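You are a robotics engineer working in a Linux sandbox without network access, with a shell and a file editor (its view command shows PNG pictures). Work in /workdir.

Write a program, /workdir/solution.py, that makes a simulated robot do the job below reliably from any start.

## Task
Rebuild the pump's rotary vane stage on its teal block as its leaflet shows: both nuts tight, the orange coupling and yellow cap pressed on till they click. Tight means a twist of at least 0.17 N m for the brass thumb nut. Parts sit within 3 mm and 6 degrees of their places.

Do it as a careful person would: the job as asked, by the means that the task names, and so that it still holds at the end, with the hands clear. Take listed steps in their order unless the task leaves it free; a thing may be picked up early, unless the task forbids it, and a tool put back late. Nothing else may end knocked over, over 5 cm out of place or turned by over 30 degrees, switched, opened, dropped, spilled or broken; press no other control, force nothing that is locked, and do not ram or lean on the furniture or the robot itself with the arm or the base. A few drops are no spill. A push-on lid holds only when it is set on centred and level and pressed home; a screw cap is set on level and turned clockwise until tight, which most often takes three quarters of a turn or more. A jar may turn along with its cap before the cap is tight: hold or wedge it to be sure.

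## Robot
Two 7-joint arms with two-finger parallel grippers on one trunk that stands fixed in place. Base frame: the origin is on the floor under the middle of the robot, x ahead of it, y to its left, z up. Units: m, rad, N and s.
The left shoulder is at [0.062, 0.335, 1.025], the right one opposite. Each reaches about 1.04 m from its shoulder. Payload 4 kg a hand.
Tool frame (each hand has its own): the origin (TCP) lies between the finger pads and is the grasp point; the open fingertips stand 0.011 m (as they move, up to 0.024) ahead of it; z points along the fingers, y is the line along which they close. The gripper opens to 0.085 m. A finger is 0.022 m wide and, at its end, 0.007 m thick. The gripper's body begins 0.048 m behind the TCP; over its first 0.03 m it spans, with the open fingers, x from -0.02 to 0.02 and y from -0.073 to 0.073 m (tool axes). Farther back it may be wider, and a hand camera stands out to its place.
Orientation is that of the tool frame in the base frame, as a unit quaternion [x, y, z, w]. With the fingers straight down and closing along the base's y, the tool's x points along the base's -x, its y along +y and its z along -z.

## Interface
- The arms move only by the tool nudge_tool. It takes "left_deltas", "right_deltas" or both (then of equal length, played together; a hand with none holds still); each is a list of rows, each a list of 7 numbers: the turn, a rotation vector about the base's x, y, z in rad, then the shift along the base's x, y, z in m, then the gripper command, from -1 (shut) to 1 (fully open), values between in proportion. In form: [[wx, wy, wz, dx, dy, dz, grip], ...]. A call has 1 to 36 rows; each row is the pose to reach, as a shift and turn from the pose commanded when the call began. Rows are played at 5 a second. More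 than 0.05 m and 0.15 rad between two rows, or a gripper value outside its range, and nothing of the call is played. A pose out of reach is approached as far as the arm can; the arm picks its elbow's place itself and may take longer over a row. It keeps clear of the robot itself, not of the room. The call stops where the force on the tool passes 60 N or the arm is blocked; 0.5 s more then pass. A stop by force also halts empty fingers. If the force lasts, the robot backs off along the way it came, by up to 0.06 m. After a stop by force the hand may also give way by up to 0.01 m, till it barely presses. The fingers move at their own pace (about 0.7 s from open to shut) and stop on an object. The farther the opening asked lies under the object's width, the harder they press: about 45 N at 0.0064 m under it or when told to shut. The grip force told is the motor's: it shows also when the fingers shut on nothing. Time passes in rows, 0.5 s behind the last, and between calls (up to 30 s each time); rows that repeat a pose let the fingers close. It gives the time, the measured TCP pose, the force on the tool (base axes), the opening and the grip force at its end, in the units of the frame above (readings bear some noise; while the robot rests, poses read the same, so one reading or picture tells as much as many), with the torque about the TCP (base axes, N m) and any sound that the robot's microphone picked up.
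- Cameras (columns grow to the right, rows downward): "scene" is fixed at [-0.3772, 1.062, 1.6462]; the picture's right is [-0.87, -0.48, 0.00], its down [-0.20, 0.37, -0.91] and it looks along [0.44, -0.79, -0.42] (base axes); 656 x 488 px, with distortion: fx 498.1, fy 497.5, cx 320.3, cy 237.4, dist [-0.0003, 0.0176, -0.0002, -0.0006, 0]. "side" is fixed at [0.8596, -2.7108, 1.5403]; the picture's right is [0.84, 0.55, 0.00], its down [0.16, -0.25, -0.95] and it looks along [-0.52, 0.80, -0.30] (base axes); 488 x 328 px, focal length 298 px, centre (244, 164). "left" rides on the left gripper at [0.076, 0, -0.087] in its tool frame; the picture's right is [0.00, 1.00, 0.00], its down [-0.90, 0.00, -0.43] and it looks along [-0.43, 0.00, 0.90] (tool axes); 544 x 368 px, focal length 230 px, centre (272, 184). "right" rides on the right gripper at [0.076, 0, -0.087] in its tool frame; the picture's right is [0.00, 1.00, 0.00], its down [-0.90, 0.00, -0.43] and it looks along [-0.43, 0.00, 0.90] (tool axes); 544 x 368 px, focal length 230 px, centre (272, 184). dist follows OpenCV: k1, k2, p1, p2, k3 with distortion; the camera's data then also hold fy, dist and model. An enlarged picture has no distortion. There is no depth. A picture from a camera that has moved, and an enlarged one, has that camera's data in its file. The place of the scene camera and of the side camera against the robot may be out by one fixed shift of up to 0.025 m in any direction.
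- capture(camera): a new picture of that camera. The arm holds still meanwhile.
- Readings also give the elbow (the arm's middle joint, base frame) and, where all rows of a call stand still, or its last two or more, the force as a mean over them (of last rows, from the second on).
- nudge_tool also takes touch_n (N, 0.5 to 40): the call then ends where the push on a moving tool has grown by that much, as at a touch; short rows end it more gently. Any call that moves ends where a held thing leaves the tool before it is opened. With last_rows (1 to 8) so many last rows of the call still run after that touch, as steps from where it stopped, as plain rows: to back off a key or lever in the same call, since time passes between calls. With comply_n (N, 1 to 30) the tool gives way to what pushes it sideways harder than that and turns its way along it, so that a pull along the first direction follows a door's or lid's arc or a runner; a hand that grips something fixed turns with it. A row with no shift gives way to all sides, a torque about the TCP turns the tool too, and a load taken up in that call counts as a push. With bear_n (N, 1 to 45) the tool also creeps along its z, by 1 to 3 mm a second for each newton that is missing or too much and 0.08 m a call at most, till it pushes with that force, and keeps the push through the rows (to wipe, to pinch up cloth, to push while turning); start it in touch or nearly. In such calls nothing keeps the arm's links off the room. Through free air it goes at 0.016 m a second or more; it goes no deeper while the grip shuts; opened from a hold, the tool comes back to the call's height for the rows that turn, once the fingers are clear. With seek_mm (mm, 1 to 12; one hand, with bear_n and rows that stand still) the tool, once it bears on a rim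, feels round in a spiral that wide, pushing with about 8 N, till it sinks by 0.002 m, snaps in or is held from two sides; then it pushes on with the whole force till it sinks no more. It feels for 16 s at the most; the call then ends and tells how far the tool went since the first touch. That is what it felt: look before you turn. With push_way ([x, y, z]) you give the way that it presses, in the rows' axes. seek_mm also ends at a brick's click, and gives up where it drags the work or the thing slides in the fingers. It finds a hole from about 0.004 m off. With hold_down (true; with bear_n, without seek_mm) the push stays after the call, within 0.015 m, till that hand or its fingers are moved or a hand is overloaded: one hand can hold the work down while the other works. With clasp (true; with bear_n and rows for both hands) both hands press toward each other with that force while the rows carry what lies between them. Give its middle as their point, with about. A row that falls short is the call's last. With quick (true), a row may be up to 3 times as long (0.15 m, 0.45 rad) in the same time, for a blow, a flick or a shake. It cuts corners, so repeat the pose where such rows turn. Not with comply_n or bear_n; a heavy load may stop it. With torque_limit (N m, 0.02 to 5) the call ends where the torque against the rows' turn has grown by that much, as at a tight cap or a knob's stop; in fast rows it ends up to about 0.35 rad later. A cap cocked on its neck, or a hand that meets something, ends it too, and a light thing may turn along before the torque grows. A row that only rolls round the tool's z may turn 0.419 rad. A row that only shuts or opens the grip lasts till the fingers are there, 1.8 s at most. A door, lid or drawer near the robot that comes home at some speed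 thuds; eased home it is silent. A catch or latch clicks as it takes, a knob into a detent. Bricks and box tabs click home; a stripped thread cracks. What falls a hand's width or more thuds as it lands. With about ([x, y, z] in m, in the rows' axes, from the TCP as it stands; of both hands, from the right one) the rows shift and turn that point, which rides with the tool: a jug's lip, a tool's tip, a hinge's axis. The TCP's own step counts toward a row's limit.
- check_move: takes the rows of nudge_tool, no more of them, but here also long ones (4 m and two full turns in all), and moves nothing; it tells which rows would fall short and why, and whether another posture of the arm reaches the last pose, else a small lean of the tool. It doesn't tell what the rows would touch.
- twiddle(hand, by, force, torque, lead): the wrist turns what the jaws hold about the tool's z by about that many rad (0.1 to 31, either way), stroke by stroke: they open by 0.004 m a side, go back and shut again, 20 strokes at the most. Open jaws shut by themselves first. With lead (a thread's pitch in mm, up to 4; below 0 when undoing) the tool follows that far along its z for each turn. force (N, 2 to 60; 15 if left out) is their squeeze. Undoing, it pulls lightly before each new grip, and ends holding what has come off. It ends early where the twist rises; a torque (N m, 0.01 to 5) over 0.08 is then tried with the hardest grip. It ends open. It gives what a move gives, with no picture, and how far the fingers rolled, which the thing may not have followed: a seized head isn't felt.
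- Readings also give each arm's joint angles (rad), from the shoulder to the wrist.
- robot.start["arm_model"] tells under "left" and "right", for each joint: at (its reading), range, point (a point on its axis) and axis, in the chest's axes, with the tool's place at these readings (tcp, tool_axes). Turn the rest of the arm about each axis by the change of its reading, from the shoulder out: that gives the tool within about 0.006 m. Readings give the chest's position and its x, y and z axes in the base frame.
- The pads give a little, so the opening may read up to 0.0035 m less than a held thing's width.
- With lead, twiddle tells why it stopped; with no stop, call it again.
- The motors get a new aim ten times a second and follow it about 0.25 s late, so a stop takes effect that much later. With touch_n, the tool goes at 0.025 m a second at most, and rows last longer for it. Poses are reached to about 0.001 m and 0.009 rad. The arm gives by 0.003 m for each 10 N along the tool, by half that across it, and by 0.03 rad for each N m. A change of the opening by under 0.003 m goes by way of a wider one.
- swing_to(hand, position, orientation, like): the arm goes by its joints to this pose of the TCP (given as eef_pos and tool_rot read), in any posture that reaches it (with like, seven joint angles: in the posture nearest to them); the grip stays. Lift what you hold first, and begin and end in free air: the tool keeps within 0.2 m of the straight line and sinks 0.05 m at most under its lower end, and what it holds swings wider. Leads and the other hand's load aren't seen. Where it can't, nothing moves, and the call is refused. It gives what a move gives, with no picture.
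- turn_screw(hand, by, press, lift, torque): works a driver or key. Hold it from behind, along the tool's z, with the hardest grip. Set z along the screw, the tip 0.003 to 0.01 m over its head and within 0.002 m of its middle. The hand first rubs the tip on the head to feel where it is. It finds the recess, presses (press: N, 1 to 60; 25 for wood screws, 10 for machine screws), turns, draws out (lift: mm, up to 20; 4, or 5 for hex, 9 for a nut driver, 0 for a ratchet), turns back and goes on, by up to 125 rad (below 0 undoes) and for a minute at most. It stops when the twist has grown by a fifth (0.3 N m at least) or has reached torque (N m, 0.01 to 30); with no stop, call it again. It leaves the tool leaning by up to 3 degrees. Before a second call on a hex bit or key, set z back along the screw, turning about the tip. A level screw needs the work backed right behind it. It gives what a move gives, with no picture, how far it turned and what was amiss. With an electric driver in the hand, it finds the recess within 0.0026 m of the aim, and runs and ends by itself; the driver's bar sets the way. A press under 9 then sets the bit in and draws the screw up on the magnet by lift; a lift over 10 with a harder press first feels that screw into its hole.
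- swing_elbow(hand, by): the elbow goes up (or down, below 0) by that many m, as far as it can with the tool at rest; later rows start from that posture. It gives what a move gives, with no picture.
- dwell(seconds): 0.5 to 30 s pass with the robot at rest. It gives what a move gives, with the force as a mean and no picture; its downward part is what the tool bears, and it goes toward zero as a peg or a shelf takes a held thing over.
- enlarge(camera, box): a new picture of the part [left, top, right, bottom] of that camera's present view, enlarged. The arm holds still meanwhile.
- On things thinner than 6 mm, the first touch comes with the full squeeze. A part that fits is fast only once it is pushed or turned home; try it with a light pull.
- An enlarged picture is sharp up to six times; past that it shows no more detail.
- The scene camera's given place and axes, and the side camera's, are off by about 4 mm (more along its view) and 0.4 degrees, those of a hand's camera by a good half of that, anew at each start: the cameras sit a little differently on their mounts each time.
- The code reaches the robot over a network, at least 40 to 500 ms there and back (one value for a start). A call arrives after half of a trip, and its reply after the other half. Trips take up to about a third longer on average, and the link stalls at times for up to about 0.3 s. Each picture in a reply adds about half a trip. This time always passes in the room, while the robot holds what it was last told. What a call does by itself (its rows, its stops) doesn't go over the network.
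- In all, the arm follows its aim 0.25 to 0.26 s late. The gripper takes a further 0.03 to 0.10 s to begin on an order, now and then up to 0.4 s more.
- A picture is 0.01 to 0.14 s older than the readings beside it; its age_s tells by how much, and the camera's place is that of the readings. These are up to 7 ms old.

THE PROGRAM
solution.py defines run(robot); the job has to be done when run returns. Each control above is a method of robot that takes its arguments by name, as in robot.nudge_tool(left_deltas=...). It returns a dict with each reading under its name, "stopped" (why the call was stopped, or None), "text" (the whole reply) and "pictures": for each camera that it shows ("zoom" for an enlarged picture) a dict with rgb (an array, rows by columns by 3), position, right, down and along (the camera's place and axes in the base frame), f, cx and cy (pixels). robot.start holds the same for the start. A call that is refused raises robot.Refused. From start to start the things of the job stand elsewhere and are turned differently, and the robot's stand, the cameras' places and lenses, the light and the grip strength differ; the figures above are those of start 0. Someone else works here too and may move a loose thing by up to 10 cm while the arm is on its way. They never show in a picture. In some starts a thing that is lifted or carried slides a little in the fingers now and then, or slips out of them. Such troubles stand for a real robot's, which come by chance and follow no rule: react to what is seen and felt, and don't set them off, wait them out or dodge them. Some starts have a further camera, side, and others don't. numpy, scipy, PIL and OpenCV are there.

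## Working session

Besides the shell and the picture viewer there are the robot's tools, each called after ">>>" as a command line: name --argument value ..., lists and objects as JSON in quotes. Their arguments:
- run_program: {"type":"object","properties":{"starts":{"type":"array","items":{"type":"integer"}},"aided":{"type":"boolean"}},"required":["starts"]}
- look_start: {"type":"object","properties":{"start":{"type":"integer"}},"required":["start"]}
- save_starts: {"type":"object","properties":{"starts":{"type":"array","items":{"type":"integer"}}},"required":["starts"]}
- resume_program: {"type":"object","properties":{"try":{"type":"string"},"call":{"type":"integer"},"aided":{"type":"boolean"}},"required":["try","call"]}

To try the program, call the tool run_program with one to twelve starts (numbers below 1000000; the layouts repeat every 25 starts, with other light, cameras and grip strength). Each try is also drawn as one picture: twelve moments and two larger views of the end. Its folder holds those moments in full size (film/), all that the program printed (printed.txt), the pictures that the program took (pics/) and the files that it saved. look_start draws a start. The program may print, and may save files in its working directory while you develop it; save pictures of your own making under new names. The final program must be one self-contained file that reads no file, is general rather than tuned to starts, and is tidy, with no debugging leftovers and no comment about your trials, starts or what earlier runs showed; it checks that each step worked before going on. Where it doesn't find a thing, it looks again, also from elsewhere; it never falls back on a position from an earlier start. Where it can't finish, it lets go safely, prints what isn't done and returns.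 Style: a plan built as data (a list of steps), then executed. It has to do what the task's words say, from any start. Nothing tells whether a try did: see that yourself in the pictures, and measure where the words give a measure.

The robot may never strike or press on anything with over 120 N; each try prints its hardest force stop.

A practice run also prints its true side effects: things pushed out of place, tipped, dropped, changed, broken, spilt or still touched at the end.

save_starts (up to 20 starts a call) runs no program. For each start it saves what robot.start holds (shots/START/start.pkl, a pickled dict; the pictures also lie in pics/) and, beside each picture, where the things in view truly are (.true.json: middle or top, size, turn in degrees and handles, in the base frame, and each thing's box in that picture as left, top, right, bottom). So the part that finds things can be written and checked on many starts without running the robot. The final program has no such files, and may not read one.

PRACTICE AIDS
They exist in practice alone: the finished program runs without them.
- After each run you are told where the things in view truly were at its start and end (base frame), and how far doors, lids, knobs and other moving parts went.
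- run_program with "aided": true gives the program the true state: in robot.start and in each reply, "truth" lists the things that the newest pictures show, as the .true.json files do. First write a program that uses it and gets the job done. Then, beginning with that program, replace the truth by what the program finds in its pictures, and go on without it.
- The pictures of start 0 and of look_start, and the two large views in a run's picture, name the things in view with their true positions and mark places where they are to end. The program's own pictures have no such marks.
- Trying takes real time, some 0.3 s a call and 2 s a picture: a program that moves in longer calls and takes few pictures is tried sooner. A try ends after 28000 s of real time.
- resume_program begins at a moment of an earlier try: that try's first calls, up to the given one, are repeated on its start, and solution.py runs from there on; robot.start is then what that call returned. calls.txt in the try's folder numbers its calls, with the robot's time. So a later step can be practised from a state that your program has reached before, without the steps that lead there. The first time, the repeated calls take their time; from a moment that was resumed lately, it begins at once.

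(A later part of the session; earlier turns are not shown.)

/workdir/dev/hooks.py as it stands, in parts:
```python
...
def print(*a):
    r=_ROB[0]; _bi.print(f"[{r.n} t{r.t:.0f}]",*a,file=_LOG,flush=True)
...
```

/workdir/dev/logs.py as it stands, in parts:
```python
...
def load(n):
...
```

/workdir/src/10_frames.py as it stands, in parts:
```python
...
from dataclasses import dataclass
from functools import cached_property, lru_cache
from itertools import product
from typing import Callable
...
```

```bash
cd /workdir; cat dev/build.sh dev/rec.py dev/hooks.py dev/t6.py dev/off.py dev/ed.py dev/fm.py; sed -i 's/^from functools import cached_property, lru_cache$/from functools import cached_property, lru_cache, partial/; s/^from itertools import product$/from itertools import chain, islice, product/' src/10_frames.py; head -14 src/10_frames.py
```

```text
#!/bin/bash
# build.sh [RUNFOLDER CALL]
cd /workdir; cat src/*.py dev/rec.py dev/hooks.py > solution.py
[ -n "$1" ] && echo "_REPLAY=('/workdir/runs/$1',$2)" >> solution.py
python -m pyflakes solution.py 2>/dev/null; python -c "import runpy; runpy.run_path('solution.py')"; date

import pickle as _pk, time as _tm
_REPLAY=None
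class Rec:
    """development recorder; with _REPLAY=(folder, call) it first replays that try's replies"""
    def __init__(s, robot):
        s._r=robot; s.start=robot.start; s.Refused=robot.Refused; s.n=0; s.t=0; s._f=open('log.pkl','wb'); s.old=[]
        if _REPLAY:
            f=open(_REPLAY[0]+'/log.pkl','rb')
            for k in range(_REPLAY[1]+1): s.old.append(_pk.load(f))
            s.start=s._get()
        s._put('start',{},s.start)
    def _get(s,name='start'):
        e=s.old.pop(0); assert e[1]==name,(e[0],e[1],name); r=e[3]
        for v in r.get('pictures',{}).values(): v['rgb']=cv2.imdecode(v['png'],1)[:,:,::-1].copy()
        return r
    def _put(s,name,kw,r):
        q=dict(r); q['pictures']={k:{**{a:b for a,b in v.items() if a!='rgb'},'png':v['png'] if 'png' in v else cv2.imencode('.png',np.asarray(v['rgb'],np.uint8)[:,:,::-1])[1]} for k,v in r.get('pictures',{}).items()}
        _pk.dump((s.n,name,kw,q),s._f); s._f.flush()
    def __getattr__(s,name):
        def call(**kw):
            r=s._get(name) if s.old else getattr(s._r,name)(**kw)
            s.n+=1; s._put(name,kw,r); s.t=r.get('t',s.t); return r
        return call

# ---- development hooks
import os as _os, builtins as _bi, traceback as _tb
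np.set_printoptions(precision=2, suppress=True, linewidth=200)
_ROB=[None]; _CNT=[0]; _LOG=open('dev.txt','w'); _QUIET=[0]
def print(*a):
    r=_ROB[0]; _bi.print(f"[{r.n} t{r.t:.0f}]",*a,file=_LOG,flush=True)
def _draw(v,things,others,label):
    im=np.clip(v.rgb,0,255).astype(np.uint8).copy()
    for u in v.edges(things,others)[1]: cv2.circle(im,tuple(int(c) for c in np.round(u)),0,(0,255,0),-1)
    cv2.putText(im,f'c{_ROB[0].n} {label}',(5,20),0,0.6,(255,0,255),2)
    cv2.imwrite(f'fit_{_ROB[0].n:03d}.jpg',im[:,:,::-1],[cv2.IMWRITE_JPEG_QUALITY,88])
_refine=refine; _BEST=[-1,0]
def refine(things, views, others, motion, *a, **k):
    fit=_refine(things, views, others, motion, *a, **k)
    m=moved(things,fit.motion); n=_ROB[0].n
    if _BEST[0]!=n or fit.quality>_BEST[1]:
        _BEST[:]=n,fit.quality; _draw(views[-1],m,others,f'{things[0].kind.name} {fit.quality:.2f}')
    if not _QUIET[0]: print('      fit',things[0].kind.name,(m[0].middle-things[0].middle)/MM,turn_between(np.eye(4),fit.motion)/DEG,f'q={fit.quality:.2f} z={m[0].pose[2,3]/MM:.1f}')
    return fit
def _wrap(cls,name,after=None,quiet=False,before=None):
    if not hasattr(cls,name): return
    f=getattr(cls,name)
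    def g(*a,**k):
        b=before(*a,**k) if before else None
        _QUIET[0]+=quiet
        try: r=f(*a,**k)
        finally: _QUIET[0]-=quiet
        if after: after(r,b,*a,**k)
        return r
    setattr(cls,name,g)
def _p(T): return 'None' if T is None else f"{T[:3,3]/MM} yaw {bearing(T[:,0])/DEG:.1f} tilt {tilt_of(T)/DEG:.1f}"
_wrap(Bench,'judge',lambda r,b,s,t,p,v,*a,**k: v.f>v.arm.lens['f']*1.01 and print('    judge',t.kind.name,f'{r[0]:.2f}',_p(r[1])),True)
_wrap(Bench,'calibrate',lambda r,b,s,arm: print('  CAL',arm.side,(inverse(CAMERA)@arm.mount)[:3,3]/MM,turn_between(np.eye(4),inverse(CAMERA)@arm.mount)/MM,_p(s.block.pose)))
_wrap(Fitter,'choose',lambda r,b,s,t,*a,**k: print('  CHOOSE',t.kind.name,r and (r[0].side,f"twist {r[0].twist(t.pose@r[1].tool)/DEG:.0f} lean {180-tilt_of(t.pose@r[1].tool)/DEG:.0f}"),f'{_tm.process_time()-b:.1f}s'),before=lambda *a,**k:_tm.process_time())
_wrap(Fitter,'take',lambda r,b,s,t,arm,g: print('  TAKEN',t.kind.name,arm.width,_p(g.tool@arm.hold)))
_wrap(Fitter,'check_hold',lambda r,b,s,arm: print('    HOLD',r,(arm.hold-b)[:3,3]/MM,turn_between(b,arm.hold)/DEG,f'q={_BEST[1]:.2f}',arm.width),True,lambda s,arm: arm.hold)
_wrap(Arm,'feel',lambda r,b,arm,goal,f,*a,**k: print('      feel',f,r,(arm.pose-goal)[:3,3]/MM,arm.force))
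_wrap(Arm,'call',lambda r,b,arm,c,**k: (r.get('heard') or c=='twiddle' or 'bear_n' in k) and print('    CALL',c,k.get('bear_n',''),[l[:150] for l in r['text'].split('\n') if not l.startswith(('left','right','chest','t:'))],arm.pose[:3,3]/MM,arm.force))
_wrap(Bench,'examine',lambda r,b,s,t: print('  EXAMINE',t.kind.name,_p(t.pose)),True)
_wrap(Fitter,'sighting',lambda r,b,s,arm,st,t: print('  INSPECT',st.kind.name,_p(r),f'q={_BEST[1]:.2f}'),True)
_run=run
def run(robot):
    _ROB[0]=robot=Rec(robot)
    try: _run(robot)
    except Exception: print(_tb.format_exc()); raise
    finally: print('END cpu',_tm.process_time())
# offline planning test: every step on every layout, and fallen parts
from off import *
import time
rng=np.random.default_rng(0)
for s in map(int,sys.argv[2:]):
    f=Fitter(Fake(start(s)),PLAN); b=f.bench; b.table=0.74; T=truths(s); out=[]; t0=time.time()
    for t in b.things:
        m=[u for u in T if u.kind is t.kind]
        if m: t.pose=m[0].pose; T.remove(m[0]); b.ground.append(t.middle[:2])
    for st in PLAN:
        t=b.loose(st.kind)[0]
        if t.pose is not None:
          home=t.pose
          for fall in ([None] if sys.argv[1]=='n' else st.kind.falls):
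            if fall:
                t.pose=home; p=b.free_spots(t,b.arms[rng.integers(2)])[0]; t.pose=yawed(rng.uniform(0,6.28),p)@t.kind.rest(fall)
            r=st.kind.name[-5:]+(str(fall[0]) if fall else '')+':'
            for k in range(4):
                try: arm,g,fl=f.next_move(st,t)
                except Trouble: r+='FAIL'; break
                r+=f"{arm.side[0]}{180-tilt_of(t.pose@g.tool)/DEG:.0f}"
                if fl is None: break
                r+=f'>{fl[0]}>'; t.pose=f.best_goal(arm,inverse(g.tool),g.width,f.on_table(t,fl,arm),0,b.clearance(t))[1]
            out.append(r)
        t.pose=f.place_of(st); t.fitted=True
    print(s,*out,f'{time.time()-t0:.0f}s',flush=True)
import sys,glob,pickle,json; sys.path.insert(0,'/workdir/dev')
from logs import *
import types
M=types.ModuleType('sol'); sys.modules['sol']=M
exec(compile(''.join(open(f).read() for f in sorted(glob.glob('/workdir/src/*.py'))),'/workdir/dev/_all.py','exec'),M.__dict__)
open('/workdir/dev/_all.py','w').write(''.join(open(f).read() for f in sorted(glob.glob('/workdir/src/*.py'))))
globals().update({k:v for k,v in M.__dict__.items() if not k.startswith('__')})
NAMES={'pump block':BLOCK,'pump stator':STATOR,'slotted rotor':ROTOR,'pump vane':VANE,'stator cover':COVER,'inlet strainer':STRAINER,'exhaust poppet':POPPET,'brass thumb nut':NUT,'drive coupling':COUPLING,'exhaust cap':CAP,'rotor stand':STAND}
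class Fake:
    def __init__(s,start): s.start=start
def start(s): return pickle.load(open(f'/workdir/shots/{s}/start.pkl','rb'))
def truths(s):
    from lay import things
    return [Thing(NAMES[t['name']],yawed(t['yaw']*DEG,(*t['centre'][:2],t['foot_top_z'][0]))) for t in things(s) if t['name'] in NAMES]
def sub(p,*pairs):
    p='/workdir/src/'+p; s=open(p).read()
    for a,b in pairs:
        assert a in s,(p,a[:70])
        s=s.replace(a,b)
    open(p,'w').write(s)
def func(p,name,new):
    """replace def name (any indent) up to the next def/comment/class of the same or lower indent"""
    import re
    p='/workdir/src/'+p; s=open(p).read()
    m=re.search(r'^( *)def '+name+r'\(',s,re.M); assert m,name
    n=len(m.group(1)); e=re.compile(r'\n\n+(?= {0,%d}\S)|\n*\Z'%n).search(s,m.end())
    open(p,'w').write(s[:m.start()]+new.strip('\n')+s[e.start():])
import sys,glob,cv2,numpy as np,os
# fm.py cols folder:1,2,3 folder:4,5
nc=int(sys.argv[1]); w=min(544,1632//nc); ims=[]
for a in sys.argv[2:]:
    d,idx=a.split(':'); L=None
    for i in map(int,idx.split(',')):
        f=f'/workdir/runs/{d}/fit_{i:03d}.jpg'
        if i>0 and os.path.exists(f): im=cv2.imread(f)
        else:
            from logs import *
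            L=L or load(f'/workdir/runs/{d}'); im=pic(0,L[abs(i)])['rgb'][:,:,::-1].copy(); cv2.putText(im,f'c{abs(i)}',(5,20),0,0.6,(255,0,255),2)
        ims.append(cv2.resize(im,(w,w*368//544),interpolation=cv2.INTER_AREA))
while len(ims)%nc: ims.append(ims[0]*0)
cv2.imwrite('/workdir/dev/m.png',np.vstack([np.hstack(ims[i:i+nc]) for i in range(0,len(ims),nc)]))
"""Rebuilds the pump's rotary vane stage on its block.

PLAN, at the end of this file, lists the leaflet's steps; run() carries them out. Things are
found by fitting their known shapes to the edges in the hand cameras' pictures. Poses are
4 x 4 matrices in the base frame; lengths are in metres unless they are marked as mm.
"""
from collections import Counter
from contextlib import suppress
from dataclasses import dataclass
from functools import cached_property, lru_cache, partial
from itertools import chain, islice, product
from typing import Callable

import cv2
```

```bash
cd /workdir/dev; (timeout 500 python t6.py n 0 1 2 3 4 8 9 10 12 15 18 22 > o1.txt 2>&1 &) ; timeout 500 python t6.py f 0 4 9 17; cat o1.txt
```

```text
0 rotor90:l30 rotor90:l30 vane90:l30>0>l0 vane90:FAIL vane90:l30>0>l0 vane90:l35>0>l0 b nut90:l30>0>l0 b nut180:FAIL b nut90:l0>90>r45>0>l8 b nut180:l45>90>l38>0>l8 pling90:r30>0>l8 pling180:l30>90>l30>0>l8 ainer76:l0>76>r20>0>l8 ainer180:FAIL oppet90:l60 oppet180:FAIL cap90:r30>0>l0 cap180:l30>90>l30>0>l0 24s
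4 rotor90:r35 rotor90:FAIL vane90:r45>0>r0 vane90:FAIL vane90:l45>0>l0 vane90:l35>0>l0 b nut90:l30>0>l0 b nut180:r52>90>l30>0>l0 b nut90:l30>0>l0 b nut180:r52>90>r30>0>r0 pling90:r30>0>r0 pling180:r30>90>r30>0>r0 ainer76:l20>0>l0 ainer180:l52>76>l20>0>l0 oppet90:r60 oppet180:FAIL cap90:r30>0>r0 cap180:r30>90>r30>0>r0 38s
9 rotor90:l30 rotor90:r35 vane90:l35>0>l0 vane90:FAIL vane90:l35>0>l0 vane90:l30>0>l0 b nut90:r30>0>r0 b nut180:l52>90>l35>0>r0 b nut90:r30>0>l0 b nut180:FAIL pling90:l30>0>l0 pling180:r30>90>r30>0>l0 ainer76:l20>0>l0 ainer180:FAIL oppet90:l60 oppet180:FAIL cap90:r30>0>l0 cap180:r35>90>r30>0>l0 43s
17 rotor90:l45 rotor90:r52 vane90:l30>0>r0 vane90:l30>0>r0 vane90:r30>0>r0 vane90:r50>0>r0 b nut90:r30>0>r0 b nut180:FAIL b nut90:r30>0>r0 b nut180:FAIL pling90:r30>0>r0 pling180:r45>90>r45>0>r0 ainer76:l20>0>l0 ainer180:r52>76>r20>0>r0 oppet90:r38 oppet180:FAIL cap90:l30>0>r8 cap180:r30>90>r30>0>r0 23s
0 tator:l0 rotor:l24 vane:l16 vane:l16>0>l0 cover:l0 b nut:l0 b nut:l8 pling:l8 ainer:l8 oppet:r8 cap:l0 1s
1 tator:l0 rotor:r16 vane:r0 vane:l16 cover:l0 b nut:l0 b nut:l0 pling:l0 ainer:l8 oppet:r0 cap:r0 1s
2 tator:l0 rotor:l16 vane:l16 vane:l16 cover:l0 b nut:r8 b nut:l0 pling:l0 ainer:l0 oppet:l0 cap:l0 1s
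3 tator:l0 rotor:l16 vane:l0 vane:l8 cover:r24 b nut:l0 b nut:l0 pling:l0 ainer:l8 oppet:l0 cap:l0 1s
4 tator:l0 rotor:r24 vane:l24>0>l0 vane:l24 cover:l0 b nut:l0 b nut:l0 pling:l8 ainer:r0 oppet:r0 cap:r0 1s
8 tator:l0 rotor:l8 vane:l0 vane:l0 cover:l16 b nut:l0 b nut:l0 pling:l24 ainer:l0 oppet:l0 cap:l0 1s
9 tator:l0 rotor:r8 vane:r0 vane:r0 cover:l0 b nut:l0 b nut:l8 pling:l0 ainer:l0 oppet:r0 cap:l8 1s
10 tator:l0 rotor:r24 vane:l8 vane:l24 cover:l0 b nut:l0 b nut:l0 pling:l24 ainer:l8 oppet:l8 cap:l0 0s
12 tator:r0 rotor:r0 vane:r0 vane:r0 cover:r0 b nut:r0 b nut:l0 ainer:l0 oppet:r0 cap:r8 1s
15 tator:l0 rotor:r16 vane:r0 vane:r16 cover:l0 b nut:l16 b nut:r0 pling:r0 ainer:r0 oppet:r16 cap:l0 1s
18 tator:l0 rotor:l8 vane:l0 vane:l0 cover:r16 b nut:l0 b nut:l0 pling:l24 ainer:l0 oppet:l0 cap:r0 0s
22 tator:l0 rotor:r24 vane:r16>0>r0 vane:l32 cover:r0 b nut:r0 b nut:r0 pling:r0 ainer:l0 oppet:r8 cap:r8 1s
```

```bash
cd /workdir; dev/build.sh
```

```text
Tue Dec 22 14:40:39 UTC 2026
```

>>> run_program --starts '[0,1,2,3,4,6]'

```text
start 0: the program ran to its end; ended at 542 s after 300 calls; force stops 0; side effects: none; picture: runs/013_start0/film.png
truly, at the start (base frame, m): pump block middle [0.709, 0.118, 0.775], turned -139.0 degrees; pump stator middle [0.578, 0.249, 0.754], turned 57.0 degrees; slotted rotor middle [0.792, 0.043, 0.782], turned -39.0 degrees; pump vane middle [0.73, -0.034, 0.771], turned -39.0 degrees; pump vane middle [0.76, 0.003, 0.771], turned -39.0 degrees; stator cover middle [0.416, 0.201, 0.75], turned -74.0 degrees; inlet strainer middle [0.456, 0.323, 0.752], turned 111.0 degrees; exhaust poppet middle [0.699, -0.072, 0.757], turned -39.0 degrees; brass thumb nut middle [0.757, 0.298, 0.748], turned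 121.0 degrees; brass thumb nut middle [0.67, 0.315, 0.748], turned 58.0 degrees; drive coupling middle [0.586, -0.052, 0.75], turned 88.0 degrees; exhaust cap middle [0.521, 0.07, 0.755], turned -154.0 degrees; rotary vane stage leaflet middle [0.887, 0.396, 0.873], turned -48.0 degrees; rotor stand middle [0.746, -0.014, 0.753], turned -39.0 degrees
truly, at the end (base frame, m): pump block middle [0.709, 0.118, 0.775], turned -139.0 degrees; pump stator middle [0.71, 0.118, 0.778], turned 41.0 degrees; stator cover middle [0.71, 0.118, 0.802], turned -139.0 degrees; inlet strainer middle [0.456, 0.323, 0.752], turned 111.0 degrees; exhaust poppet middle [0.7, -0.072, 0.757], turned -39.0 degrees; brass thumb nut middle [0.673, 0.086, 0.808], turned 103.0 degrees; brass thumb nut middle [0.745, 0.15, 0.814], turned 116.0 degrees; drive coupling middle [0.586, -0.052, 0.75], turned 88.0 degrees; exhaust cap middle [0.521, 0.07, 0.755], turned -154.0 degrees

start 1: the program ran to its end; ended at 587 s after 230 calls; force stops 5, the hardest at 62 N; side effects: vane pump leaflet is still touched; picture: runs/013_start1/film.png
truly, at the start (base frame, m): pump block middle [0.593, 0.031, 0.775], turned -51.0 degrees; pump stator middle [0.456, 0.208, 0.754], turned -26.0 degrees; slotted rotor middle [0.75, -0.05, 0.782], turned -48.0 degrees; pump vane middle [0.677, -0.117, 0.771], turned -48.0 degrees; pump vane middle [0.711, -0.085, 0.771], turned -48.0 degrees; stator cover middle [0.373, 0.044, 0.75], turned -68.0 degrees; inlet strainer middle [0.734, 0.116, 0.752], turned -163.0 degrees; exhaust poppet middle [0.64, -0.15, 0.757], turned -48.0 degrees; brass thumb nut middle [0.681, 0.143, 0.748], turned -82.0 degrees; brass thumb nut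 middle [0.587, 0.195, 0.748], turned 57.0 degrees; drive coupling middle [0.417, -0.085, 0.75], turned 161.0 degrees; exhaust cap middle [0.483, -0.053, 0.755], turned 39.0 degrees; rotor stand middle [0.695, -0.1, 0.753], turned -48.0 degrees; funnel cup middle [0.767, -0.202, 0.774], turned -45.0 degrees; rotary vane stage leaflet middle [0.797, 0.264, 0.873], turned -47.0 degrees; funnel lid middle [0.732, -0.315, 0.753], turned -45.0 degrees
truly, at the end (base frame, m): pump block middle [0.593, 0.031, 0.775], turned -51.0 degrees; pump stator middle [0.593, 0.031, 0.778], turned -51.0 degrees; slotted rotor middle [0.595, 0.033, 0.788], turned -50.0 degrees; pump vane middle [0.585, 0.045, 0.777], turned -49.0 degrees; pump vane middle [0.604, 0.021, 0.777], turned -50.0 degrees; stator cover middle [0.593, 0.031, 0.802], turned -51.0 degrees; inlet strainer middle [0.734, 0.116, 0.752], turned -163.0 degrees; exhaust poppet middle [0.64, -0.15, 0.757], turned -48.0 degrees; brass thumb nut middle [0.681, 0.143, 0.748], turned -82.0 degrees; brass thumb nut middle [0.623, -0.006, 0.808], turned -40.0 degrees; drive coupling middle [0.417, -0.085, 0.75], turned 161.0 degrees; exhaust cap middle [0.483, -0.053, 0.755], turned 39.0 degrees; rotary vane stage leaflet middle [0.821, 0.317, 0.873], turned -45.0 degrees
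truly, parts that move: door lever turns from 0 (shut) to 40 (open) degrees: -0 at the start, -0 to -0 on the way, -0 at the end; door turns from 0 (shut) to 100 (open) degrees: 0 at the start, 0 to 0 on the way, 0 at the end

start 2: the program ran to its end; ended at 2007 s after 756 calls; force stops 0; side effects: none; picture: runs/013_start2/film.png
truly, at the start (base frame, m): pump block middle [0.559, 0.157, 0.775], turned -50.0 degrees; pump stator middle [0.451, 0.061, 0.754], turned -118.0 degrees; slotted rotor middle [0.8, 0.101, 0.782], turned -55.0 degrees; pump vane middle [0.719, 0.044, 0.771], turned -55.0 degrees; pump vane middle [0.758, 0.071, 0.771], turned -55.0 degrees; stator cover middle [0.506, -0.067, 0.75], turned -155.0 degrees; inlet strainer middle [0.529, 0.316, 0.752], turned -32.0 degrees; exhaust poppet middle [0.679, 0.016, 0.757], turned -55.0 degrees; brass thumb nut middle [0.322, 0.077, 0.748], turned 67.0 degrees; brass thumb nut middle [0.542, 0.034, 0.748], turned -36.0 degrees; drive coupling middle [0.661, 0.216, 0.75], turned 61.0 degrees; exhaust cap middle [0.406, -0.041, 0.755], turned -158.0 degrees; funnel cup middle [0.767, -0.131, 0.774], turned -45.0 degrees; rotor stand middle [0.74, 0.058, 0.753], turned -55.0 degrees; rotary vane stage leaflet middle [0.806, 0.323, 0.873], turned -48.0 degrees; funnel lid middle [0.732, -0.244, 0.753], turned -45.0 degrees
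truly, at the end (base frame, m): pump block middle [0.559, 0.157, 0.775], turned -51.0 degrees; pump stator middle [0.559, 0.157, 0.778], turned -50.0 degrees; stator cover middle [0.559, 0.157, 0.802], turned -51.0 degrees; inlet strainer middle [0.502, 0.225, 0.76], turned -22.0 degrees; exhaust poppet middle [0.679, 0.016, 0.757], turned -55.0 degrees; brass thumb nut middle [0.529, 0.194, 0.808], turned 55.0 degrees; brass thumb nut middle [0.59, 0.12, 0.808], turned 11.0 degrees; drive coupling middle [0.561, 0.158, 0.823], turned 55.0 degrees; exhaust cap middle [0.406, -0.041, 0.755], turned -158.0 degrees

start 3: the program ran to its end; ended at 786 s after 348 calls; force stops 0; side effects: none; picture: runs/013_start3/film.png
truly, at the start (base frame, m): pump block middle [0.604, 0.221, 0.775], turned -45.0 degrees; pump stator middle [0.495, 0.394, 0.754], turned 150.0 degrees; slotted rotor middle [0.793, 0.127, 0.782], turned -58.0 degrees; pump vane middle [0.709, 0.074, 0.771], turned -58.0 degrees; pump vane middle [0.749, 0.099, 0.771], turned -58.0 degrees; stator cover middle [0.347, 0.216, 0.75], turned 54.0 degrees; inlet strainer middle [0.41, 0.364, 0.752], turned 141.0 degrees; exhaust poppet middle [0.668, 0.048, 0.757], turned -58.0 degrees; brass thumb nut middle [0.533, 0.109, 0.748], turned -106.0 degrees; brass thumb nut middle [0.433, 0.141, 0.748], turned 60.0 degrees; drive coupling middle [0.713, 0.305, 0.75], turned 10.0 degrees; exhaust cap middle [0.479, 0.206, 0.755], turned -49.0 degrees; rotor stand middle [0.73, 0.087, 0.753], turned -58.0 degrees; funnel lid middle [0.767, -0.138, 0.753], turned -45.0 degrees; funnel cup middle [0.803, -0.025, 0.774], turned -45.0 degrees
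truly, at the end (base frame, m): pump block middle [0.604, 0.221, 0.775], turned -45.0 degrees; pump stator middle [0.603, 0.222, 0.778], turned 135.0 degrees; stator cover middle [0.604, 0.221, 0.802], turned -45.0 degrees; inlet strainer middle [0.54, 0.285, 0.76], turned 119.0 degrees; brass thumb nut middle [0.638, 0.187, 0.808], turned -46.0 degrees; brass thumb nut middle [0.57, 0.255, 0.808], turned 123.0 degrees; drive coupling middle [0.606, 0.223, 0.823], turned 27.0 degrees; exhaust cap middle [0.667, 0.158, 0.779], turned -61.0 degrees

start 4: the program ran to its end; ended at 558 s after 275 calls; force stops 2, the hardest at 63 N; side effects: none; picture: runs/013_start4/film.png
truly, at the start (base frame, m): pump block middle [0.6, 0.044, 0.775], turned -42.0 degrees; pump stator middle [0.602, 0.186, 0.754], turned 131.0 degrees; slotted rotor middle [0.83, -0.029, 0.782], turned -61.0 degrees; pump vane middle [0.744, -0.076, 0.771], turned -61.0 degrees; pump vane middle [0.785, -0.054, 0.771], turned -61.0 degrees; stator cover middle [0.433, 0.204, 0.75], turned -139.0 degrees; inlet strainer middle [0.338, 0.115, 0.752], turned -82.0 degrees; exhaust poppet middle [0.7, -0.1, 0.757], turned -61.0 degrees; brass thumb nut middle [0.459, 0.049, 0.748], turned 47.0 degrees; brass thumb nut middle [0.547, -0.088, 0.748], turned 135.0 degrees; drive coupling middle [0.734, 0.061, 0.75], turned 153.0 degrees; exhaust cap middle [0.525, -0.17, 0.755], turned -95.0 degrees; funnel cup middle [0.767, -0.202, 0.774], turned -45.0 degrees; funnel lid middle [0.732, -0.315, 0.753], turned -45.0 degrees; rotor stand middle [0.765, -0.064, 0.753], turned -61.0 degrees; rotary vane stage leaflet middle [0.818, 0.221, 0.873], turned -47.0 degrees
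truly, at the end (base frame, m): pump block middle [0.6, 0.044, 0.775], turned -42.0 degrees; pump stator middle [0.6, 0.044, 0.778], turned 138.0 degrees; slotted rotor middle [0.602, 0.046, 0.788], turned -42.0 degrees; stator cover middle [0.6, 0.044, 0.802], turned -42.0 degrees; inlet strainer middle [0.338, 0.115, 0.752], turned -82.0 degrees; exhaust poppet middle [0.7, -0.1, 0.757], turned -61.0 degrees; brass thumb nut middle [0.636, 0.012, 0.808], turned 36.0 degrees; brass thumb nut middle [0.641, -0.019, 0.776], turned 145.0 degrees; drive coupling middle [0.734, 0.061, 0.75], turned 153.0 degrees; exhaust cap middle [0.525, -0.17, 0.755], turned -95.0 degrees; door middle [0.334, 0.97, 0.999], turned to 0.0 degrees (shut 0.0, open 100.0)
truly, parts that move: door turns from 0 (shut) to 100 (open) degrees: 0 at the start, 0 to 0 on the way, 0 at the end

start 6: the program ran to its end; ended at 1333 s after 603 calls; force stops 0; side effects: none; picture: runs/013_start6/film.png
truly, at the start (base frame, m): pump block middle [0.62, 0.172, 0.775], turned -125.0 degrees; pump stator middle [0.53, 0.277, 0.754], turned 123.0 degrees; slotted rotor middle [0.808, 0.115, 0.782], turned -61.0 degrees; pump vane middle [0.721, 0.067, 0.771], turned -61.0 degrees; pump vane middle [0.762, 0.09, 0.771], turned -61.0 degrees; stator cover middle [0.422, 0.214, 0.75], turned 34.0 degrees; inlet strainer middle [0.456, 0.337, 0.752], turned 137.0 degrees; exhaust poppet middle [0.678, 0.043, 0.757], turned -61.0 degrees; brass thumb nut middle [0.318, 0.248, 0.748], turned -77.0 degrees; brass thumb nut middle [0.503, 0.034, 0.748], turned -166.0 degrees; drive coupling middle [0.564, 0.004, 0.75], turned 44.0 degrees; exhaust cap middle [0.464,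 -0.019, 0.755], turned 68.0 degrees; rotary vane stage leaflet middle [0.762, 0.411, 0.873], turned -52.0 degrees; funnel lid middle [0.732, -0.173, 0.753], turned -45.0 degrees; funnel cup middle [0.767, -0.06, 0.774], turned -45.0 degrees; rubber bung middle [0.81, -0.145, 0.751], turned -45.0 degrees
truly, at the end (base frame, m): pump block middle [0.62, 0.172, 0.775], turned -125.0 degrees; pump stator middle [0.62, 0.172, 0.778], turned -126.0 degrees; slotted rotor middle [0.622, 0.171, 0.788], turned -124.0 degrees; stator cover middle [0.62, 0.172, 0.802], turned -126.0 degrees; inlet strainer middle [0.363, 0.295, 0.753], turned 35.0 degrees; brass thumb nut middle [0.647, 0.211, 0.808], turned 153.0 degrees; drive coupling middle [0.622, 0.171, 0.824], turned 54.0 degrees; exhaust cap middle [0.464, -0.019, 0.755], turned 68.0 degrees; door lever middle [0.538, 0.907, 1.021], turned to -0.0 degrees (shut 0.0, open 40.0)
truly, parts that move: door lever turns from 0 (shut) to 40 (open) degrees: -0 at the start, -0 to -0 on the way, -0 at the end
```

```bash
cd /workdir; cat > dev/v.sh <<'E'
#!/bin/bash
# brief log
grep -v "  fit \|judge\|feel\|HOLD\|CHOOSE\|TAKEN\|CAL \|CALL\|INSPECT" /workdir/runs/$1/dev.txt | cut -c1-${2:-170}
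E
chmod +x dev/v.sh; for s in 0 1 2 3 4 6; do echo == $s; dev/v.sh 013_start$s; done
```

```text
== 0
[71 t82] Done: stator over the studs
[96 t110] Done: rotor into the stator
[120 t139] Done: first vane into its slot
[161 t202] Done: second vane into its slot
[184 t228] Done: cover on, red dot to red dot
[229 t447] Done: first nut on and tight
[256 t475]   the thumb nut is on its place, but is not fastened
[263 t485]   the thumb nut is on its place, but is not fastened
[270 t495]   the thumb nut is on its place, but is not fastened
[277 t505]   the thumb nut is on its place, but is not fastened
[284 t515]   the thumb nut is on its place, but is not fastened
[291 t525]   the thumb nut is on its place, but is not fastened
[298 t534]   the thumb nut is on its place, but is not fastened
[298 t534] Gave up: 7 tries did not do it
[298 t534] Not done: second nut on and tight; coupling pressed on the shaft; strainer into IN; poppet into OUT; cap pressed on over the poppet
[300 t542] END cpu 38.141846325
== 1
[59 t71] Done: stator over the studs
[112 t140] Done: rotor into the stator
[137 t170] Done: first vane into its slot
[161 t196] Done: second vane into its slot
[184 t220] Done: cover on, red dot to red dot
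[222 t571] Done: first nut on and tight
[223 t576]   the left hand was stopped: stopped in row 15 (left hand): the arm was blocked (hand on something outside); the commanded pose is now the measured one
[224 t577]   the left hand was stopped: stopped in row 5 (left hand): the force on the tool passed its limit at 62 N (the readings are from after the stop); the commanded
[225 t579]   the left hand was stopped: stopped in row 5 (left hand): the force on the tool passed its limit at 62 N (the readings are from after the stop); the commanded
[226 t581]   the left hand was stopped: stopped in row 6 (left hand): the arm was blocked (hand on something outside); the commanded pose is now the measured one
[227 t582]   the left hand was stopped: stopped in row 5 (left hand): the force on the tool passed its limit at 62 N (the readings are from after the stop); the commanded
[228 t584]   the left hand was stopped: stopped in row 6 (left hand): the force on the tool passed its limit at 62 N (the readings are from after the stop); the commanded
[229 t586]   the left hand was stopped: stopped in row 6 (left hand): the force on the tool passed its limit at 62 N (the readings are from after the stop); the commanded
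[229 t586] Gave up: 7 tries did not do it
[229 t586] Not done: second nut on and tight; coupling pressed on the shaft; strainer into IN; poppet into OUT; cap pressed on over the poppet
[230 t587] END cpu 35.8123128
== 2
[66 t108] Done: stator over the studs
[90 t145] Done: rotor into the stator
[110 t183]   the vane cannot be lined up with its place as it is held
[146 t241]   the vane stopped 8 mm short
[147 t244]   the vane cannot be lined up with its place as it is held
[157 t266]   the vane does not show where it was
[187 t314]   EXAMINE vane [610.64  -0.99 741.51] yaw 119.8 tilt 90.0
[221 t399]   the vane does not show where it was
[254 t458]   EXAMINE vane [461.39  36.78 746.82] yaw 44.1 tilt 89.9
[296 t548]   the vane cannot be lined up with its place as it is held
[306 t571]   the vane does not show where it was
[339 t634]   EXAMINE vane [451.52  84.98 746.64] yaw -85.5 tilt 89.8
[383 t727] Done: first vane into its slot
[401 t755]   the vane cannot be lined up with its place as it is held
[411 t778]   the vane does not show where it was
[443 t840]   EXAMINE vane [466.34 104.63 746.5 ] yaw 56.5 tilt 90.2
[488 t933] Done: second vane into its slot
[511 t970] Done: cover on, red dot to red dot
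[565 t1484] Done: first nut on and tight
[613 t1743] Done: second nut on and tight
[640 t1785] Done: coupling pressed on the shaft
[663 t1819] Done: strainer into IN
[663 t1819]   the poppet lies where no hand gets at it
[679 t1851]   EXAMINE poppet [679.39  15.87 746.57] yaw 125.4 tilt 0.0
[679 t1851]   the poppet lies where no hand gets at it
[694 t1880]   EXAMINE poppet [679.48  15.94 746.68] yaw 125.6 tilt 0.0
[694 t1880]   the poppet lies where no hand gets at it
[709 t1909]   EXAMINE poppet [679.42  15.84 746.46] yaw 0.5 tilt 0.0
[709 t1909]   the poppet lies where no hand gets at it
[724 t1938]   EXAMINE poppet [679.24  15.88 746.63] yaw 0.1 tilt 0.0
[724 t1938]   the poppet lies where no hand gets at it
[739 t1967]   EXAMINE poppet [679.28  15.69 746.38] yaw 0.9 tilt 0.0
[739 t1967]   the poppet lies where no hand gets at it
[754 t1996]   EXAMINE poppet [679.16  15.8  746.58] yaw 125.3 tilt 0.0
[754 t1996]   the poppet lies where no hand gets at it
[754 t1996] Gave up: 7 tries did not do it
[754 t1996] Not done: poppet into OUT; cap pressed on over the poppet
[756 t2007] END cpu 161.521802809
== 3
[66 t85] Done: stator over the studs
[93 t117] Done: rotor into the stator
[118 t150] Done: first vane into its slot
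[142 t182] Done: second vane into its slot
[167 t216] Done: cover on, red dot to red dot
[212 t440] Done: first nut on and tight
[242 t651] Done: second nut on and tight
[268 t689] Done: coupling pressed on the shaft
[291 t716] Done: strainer into IN
[316 t744] Done: poppet into OUT
[347 t780] Done: cap pressed on over the poppet
[348 t786] END cpu 46.959340964
== 4
[47 t70]   the stator has slipped out of the fingers
[75 t97]   EXAMINE stator [596.2  184.   739.47] yaw 123.5 tilt 0.0
[98 t130] Done: stator over the studs
[121 t159] Done: rotor into the stator
[161 t224] Done: first vane into its slot
[185 t256] Done: second vane into its slot
[209 t288] Done: cover on, red dot to red dot
[219 t306]   the thumb nut has slipped out of the fingers
[237 t326]   the left hand was stopped: stopped in row 16 (left hand): the force on the tool passed its limit at 62 N (the readings are from after the stop); the commande
[267 t538] Done: first nut on and tight
[268 t542]   the left hand was stopped: stopped in row 16 (left hand): the arm was blocked (hand on something outside); the commanded pose is now the measured one
[269 t544]   the left hand was stopped: stopped in row 5 (left hand): the arm was blocked (hand on something outside); the commanded pose is now the measured one
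[270 t546]   the left hand was stopped: stopped in row 5 (left hand): the arm was blocked (hand on something outside); the commanded pose is now the measured one
[271 t548]   the left hand was stopped: stopped in row 5 (left hand): the arm was blocked (hand on something outside); the commanded pose is now the measured one
[272 t550]   the left hand was stopped: stopped in row 5 (left hand): the arm was blocked (hand on something outside); the commanded pose is now the measured one
[273 t552]   the left hand was stopped: stopped in row 5 (left hand): the arm was blocked (hand on something outside); the commanded pose is now the measured one
[274 t553]   the left hand was stopped: stopped in row 4 (left hand): the force on the tool passed its limit at 63 N (the readings are from after the stop); the commanded
[274 t553] Gave up: 7 tries did not do it
[274 t553] Not done: second nut on and tight; coupling pressed on the shaft; strainer into IN; poppet into OUT; cap pressed on over the poppet
[275 t558] END cpu 44.731459971
== 6
[64 t105] Done: stator over the studs
[87 t138] Done: rotor into the stator
[106 t164]   the vane cannot be lined up with its place as it is held
[139 t222] Done: first vane into its slot
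[149 t241]   the vane has slipped out of the fingers
[174 t276]   EXAMINE vane None
[174 t276]   no vane shows from anywhere
[198 t309]   EXAMINE vane None
[198 t309]   no vane shows from anywhere
[223 t343]   EXAMINE vane [616.7  159.98 765.37] yaw 52.8 tilt 2.9
[223 t343]   the vane lies where no hand gets at it
[269 t418]   EXAMINE vane [468.91 131.34 739.34] yaw 164.4 tilt 0.2
[300 t471]   the vane is on its place, but does not sit right
[303 t475] Done: second vane into its slot
[327 t511] Done: cover on, red dot to red dot
[357 t728] Done: first nut on and tight
[403 t965] Done: second nut on and tight
[463 t1047] Done: coupling pressed on the shaft
[473 t1066]   the strainer has slipped out of the fingers
[489 t1092]   EXAMINE strainer [363.37 295.21 763.93] yaw 179.8 tilt 180.0
[489 t1092]   the strainer lies where no hand gets at it
[524 t1163]   EXAMINE strainer [365.71 295.79 765.26] yaw 180.0 tilt 176.8
[524 t1163]   the strainer lies where no hand gets at it
[544 t1206]   EXAMINE strainer [363.45 295.38 764.02] yaw 179.7 tilt 180.0
[544 t1206]   the strainer lies where no hand gets at it
[558 t1234]   EXAMINE strainer [363.54 295.34 764.53] yaw -178.2 tilt 180.0
[558 t1234]   the strainer lies where no hand gets at it
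[586 t1287]   EXAMINE strainer [364.45 295.89 765.08] yaw 180.0 tilt 179.4
[586 t1287]   the strainer lies where no hand gets at it
[602 t1324]   EXAMINE strainer [363.62 295.29 764.23] yaw -179.9 tilt 180.0
[602 t1324]   the strainer lies where no hand gets at it
[602 t1324] Gave up: 7 tries did not do it
[602 t1324] Not done: strainer into IN; poppet into OUT; cap pressed on over the poppet
[603 t1333] END cpu 175.406336523
```

```bash
cd /workdir; cat dev/logs.py; cat > dev/tr.py <<'E'
import sys; from logs import *
import numpy as np
np.set_printoptions(precision=3,suppress=True,linewidth=200)
L=load('/workdir/runs/'+sys.argv[1]); a,b=int(sys.argv[2]),int(sys.argv[3])
for n,name,kw,r in L[a:b+1]:
    side='left' if 'left_deltas' in kw or kw.get('hand')=='left' or kw.get('camera')=='left' else 'right'
    if name in('capture','enlarge'): continue
    rows=kw.get(side+'_deltas',[[0]*7])
    print(n,name[:5],side[0],len(rows),np.array(rows[-1]),'->',np.array(r[side+'_eef_pos']),'J',np.round(r[side+'_joint angles'],2),'F',np.round(r[side+'_contact_force']),'w',r[side+'_width'],(r['stopped'] or '')[:40])
E
cd dev; python tr.py 013_start1 212 225; echo; python tr.py 013_start4 226 240;  python tr.py 013_start4 262 269; python - <<'E'
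from logs import *
import numpy as np
np.set_printoptions(precision=3,suppress=True,linewidth=200)
L=load('/workdir/runs/013_start1'); print(np.array(L[223][2]['left_deltas'])[::2]); print(L[223][3]['text'])
E
```

```text
import pickle,glob,cv2,os,numpy as np
np.set_printoptions(precision=4,suppress=True,linewidth=200)
def rundir(n):
    return sorted(glob.glob(f'/workdir/runs/{int(n):03d}_*'))[0] if str(n).isdigit() else n
def load(n):
    d=rundir(n); f=open(d+'/log.pkl','rb'); L=[]
    while True:
        try: L.append(pickle.load(f))
        except Exception: break
    files=sorted(glob.glob(d+'/pics/*.png'),key=lambda s:int(os.path.basename(s).split('_')[0]))
    calls=[e for e in L if e[1] in('capture','enlarge')]
    for e,fn in zip(calls[::-1],files[::-1]):
        list(e[3]['pictures'].values())[0]['file']=fn
    return L
def pic(n,e):
    p=dict(list(e[3]['pictures'].values())[0])
    p['rgb']=(cv2.imdecode(p['png'],1) if 'png' in p else cv2.imread(p['file']))[:,:,::-1].copy(); return p
212 twidd l 1 [0 0 0 0 0 0 0] -> [ 0.624 -0.007  0.83 ] J [ 0.33  1.11 -0.63  0.86  0.57  1.31  2.8 ] F [-0. -0.  1.] w 0.0359 
213 nudge l 1 [ 0.     0.     0.     0.     0.     0.    -0.247] -> [ 0.624 -0.007  0.83 ] J [ 0.33  1.11 -0.63  0.86  0.57  1.31  2.8 ] F [-1.  0.  0.] w 0.032 
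214 nudge l 1 [-0.002 -0.001 -0.     0.     0.001  0.001 -0.247] -> [ 0.624 -0.007  0.83 ] J [ 0.33  1.11 -0.63  0.86  0.57  1.31  2.8 ] F [0. 0. 0.] w 0.032 
215 twidd l 1 [0 0 0 0 0 0 0] -> [ 0.624 -0.006  0.831] J [ 0.32  1.11 -0.63  0.86  0.57  1.31  2.8 ] F [-0.  0.  0.] w 0.0367 
216 nudge l 1 [ 0.     0.     0.     0.     0.     0.    -0.247] -> [ 0.624 -0.006  0.831] J [ 0.32  1.11 -0.63  0.86  0.57  1.31  2.8 ] F [-0. -0.  0.] w 0.0318 
217 nudge l 1 [ 0.006 -0.008  0.     0.     0.     0.    -0.247] -> [ 0.624 -0.006  0.831] J [ 0.32  1.1  -0.63  0.86  0.57  1.31  2.79] F [ 1. -0.  0.] w 0.0318 
218 twidd l 1 [0 0 0 0 0 0 0] -> [ 0.623 -0.006  0.831] J [ 0.44  1.03 -0.26  0.89  0.24  1.23  1.01] F [ 0. -1.  1.] w 0.036 the twist at the wrist rose to the torqu
219 nudge l 1 [0.    0.    0.    0.    0.    0.    0.035] -> [ 0.623 -0.006  0.831] J [ 0.44  1.03 -0.26  0.89  0.24  1.23  1.01] F [-1. -0.  0.] w 0.0438 
220 nudge l 5 [0.    0.    0.    0.    0.    0.045 0.035] -> [ 0.623 -0.006  0.876] J [ 0.44  0.99 -0.26  0.83  0.23  1.33  1.02] F [0. 0. 1.] w 0.0438 
223 nudge l 15 [-0.542 -0.188  0.852  0.242  0.41   0.001 -0.106] -> [0.81  0.282 0.909] J [-0.24  1.14 -0.35  0.59 -0.24  1.27  1.08] F [-5. -2.  5.] w 0.0367 stopped in row 15 (left hand): the arm w
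224 nudge l 6 [ 0.09  -0.096  0.154  0.055  0.122 -0.031 -0.106] -> [0.812 0.286 0.912] J [-0.24  1.14 -0.3   0.56 -0.31  1.29  1.1 ] F [-6. -3.  4.] w 0.0318 stopped in row 5 (left hand): the force 
225 nudge l 6 [ 0.108 -0.091  0.153  0.052  0.118 -0.034 -0.106] -> [0.811 0.287 0.914] J [-0.23  1.14 -0.26  0.55 -0.36  1.31  1.11] F [-9. -3.  4.] w 0.0356 stopped in row 5 (left hand): the force 

226 nudge l 13 [ 0.044 -0.279 -1.301 -0.036 -0.008  0.137  1.   ] -> [0.618 0.021 1.064] J [ 0.43  0.62 -0.16  0.97  0.12  1.29 -0.06] F [ 0. -1. -0.] w 0.0852 
237 nudge l 16 [-0.435  0.024  1.763  0.228  0.347 -0.188  1.   ] -> [0.834 0.309 0.917] J [ 0.05  0.99  0.17  0.74 -0.24  1.06 -1.13] F [-4. -4.  2.] w 0.0849 stopped in row 16 (left hand): the force
238 nudge l 18 [ 0.407  0.172 -1.978 -0.375 -0.259 -0.04  -0.106] -> [0.46  0.052 0.876] J [ 0.42  0.62 -0.29  1.61  0.21  0.94  0.  ] F [ 0.  0. -0.] w 0.0379 
240 nudge l 6 [-0.     0.004  0.005 -0.001 -0.003 -0.083 -0.106] -> [0.458 0.048 0.791] J [ 0.46  0.75 -0.24  1.68  0.25  0.74 -0.05] F [ 0. -0. -0.] w 0.0374 
262 nudge l 1 [ 0.004  0.009  0.     0.     0.     0.    -0.247] -> [0.635 0.012 0.83 ] J [ 0.29  1.1  -0.63  0.86  0.58  1.31  2.83] F [-1. -0.  1.] w 0.0322 
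263 twidd l 1 [0 0 0 0 0 0 0] -> [0.635 0.012 0.829] J [ 0.52  1.03  0.04  0.87 -0.04  1.24 -0.33] F [-1.  0.  0.] w 0.0352 the twist at the wrist rose to the torqu
264 nudge l 1 [0.    0.    0.    0.    0.    0.    0.016] -> [0.635 0.012 0.829] J [ 0.52  1.03  0.04  0.87 -0.04  1.24 -0.33] F [-0.  0. -0.] w 0.0434 
265 nudge l 5 [0.    0.    0.    0.    0.    0.045 0.016] -> [0.634 0.013 0.875] J [ 0.52  0.99  0.04  0.82 -0.04  1.34 -0.33] F [-0.  1.  1.] w 0.0434 
268 nudge l 16 [-0.257 -0.512 -0.616  0.24   0.337  0.002 -0.106] -> [0.816 0.27  0.9  ] J [-0.22  1.13 -0.39  0.62 -0.14  1.19  0.95] F [-8. -2.  5.] w 0.0377 stopped in row 16 (left hand): the arm w
269 nudge l 5 [ 0.052 -0.113  0.081  0.059  0.081 -0.023 -0.106] -> [0.819 0.272 0.907] J [-0.22  1.18 -0.41  0.51 -0.16  1.3   0.98] F [-5. -3.  5.] w 0.0377 stopped in row 5 (left hand): the arm wa
[[-0.018  0.002  0.029  0.008  0.014  0.001 -0.106]
 [-0.104  0.002  0.164  0.045  0.077  0.001 -0.106]
 [-0.19  -0.009  0.298  0.083  0.14   0.001 -0.106]
 [-0.276 -0.031  0.431  0.12   0.204  0.001 -0.106]
 [-0.36  -0.066  0.563  0.157  0.267  0.001 -0.106]
 [-0.442 -0.112  0.692  0.194  0.33   0.001 -0.106]
 [-0.521 -0.17   0.818  0.232  0.393  0.001 -0.106]
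 [-0.542 -0.188  0.852  0.242  0.41   0.001 -0.106]]
t: 575.6
left_eef_pos: [0.8099, 0.2823, 0.9087]
left_tool_rot: [0.863, -0.418, 0.219, 0.182]
left_contact_force: [-4.7, -2.1, 5.1]
left_torque: [0.3, -0.15, 0.18]
left_width: 0.0367
left_gripper_force: 0.1
left_joint angles: [-0.241, 1.136, -0.347, 0.586, -0.244, 1.267, 1.075]
left_elbow: [0.4287, 0.4263, 1.2032]
right_eef_pos: [0.3396, -0.5248, 1.0548]
right_tool_rot: [0.954, -0.301, -0.003, 0.002]
right_contact_force: [-1.0, -1.0, -0.7]
right_torque: [0.16, -0.07, -0.01]
right_width: 0.0312
right_gripper_force: 0.0
right_joint angles: [-0.4, 0.086, 0.23, 1.744, -0.014, 1.318, 0.019]
right_elbow: [0.0903, -0.349, 1.4455]
left joints allow a turn about the tool's z of: [2.094, -4.189]
chest position: [-0.0001, -0.0001, 1.0247]
chest axes: [[1.0, 0.0007, 0.0003], [-0.0007, 1.0, 0.0004], [-0.0003, -0.0004, 1.0]]
stops so far: 1
stopped in row 15 (left hand): the arm was blocked (hand on something outside); the commanded pose is now the measured one
```

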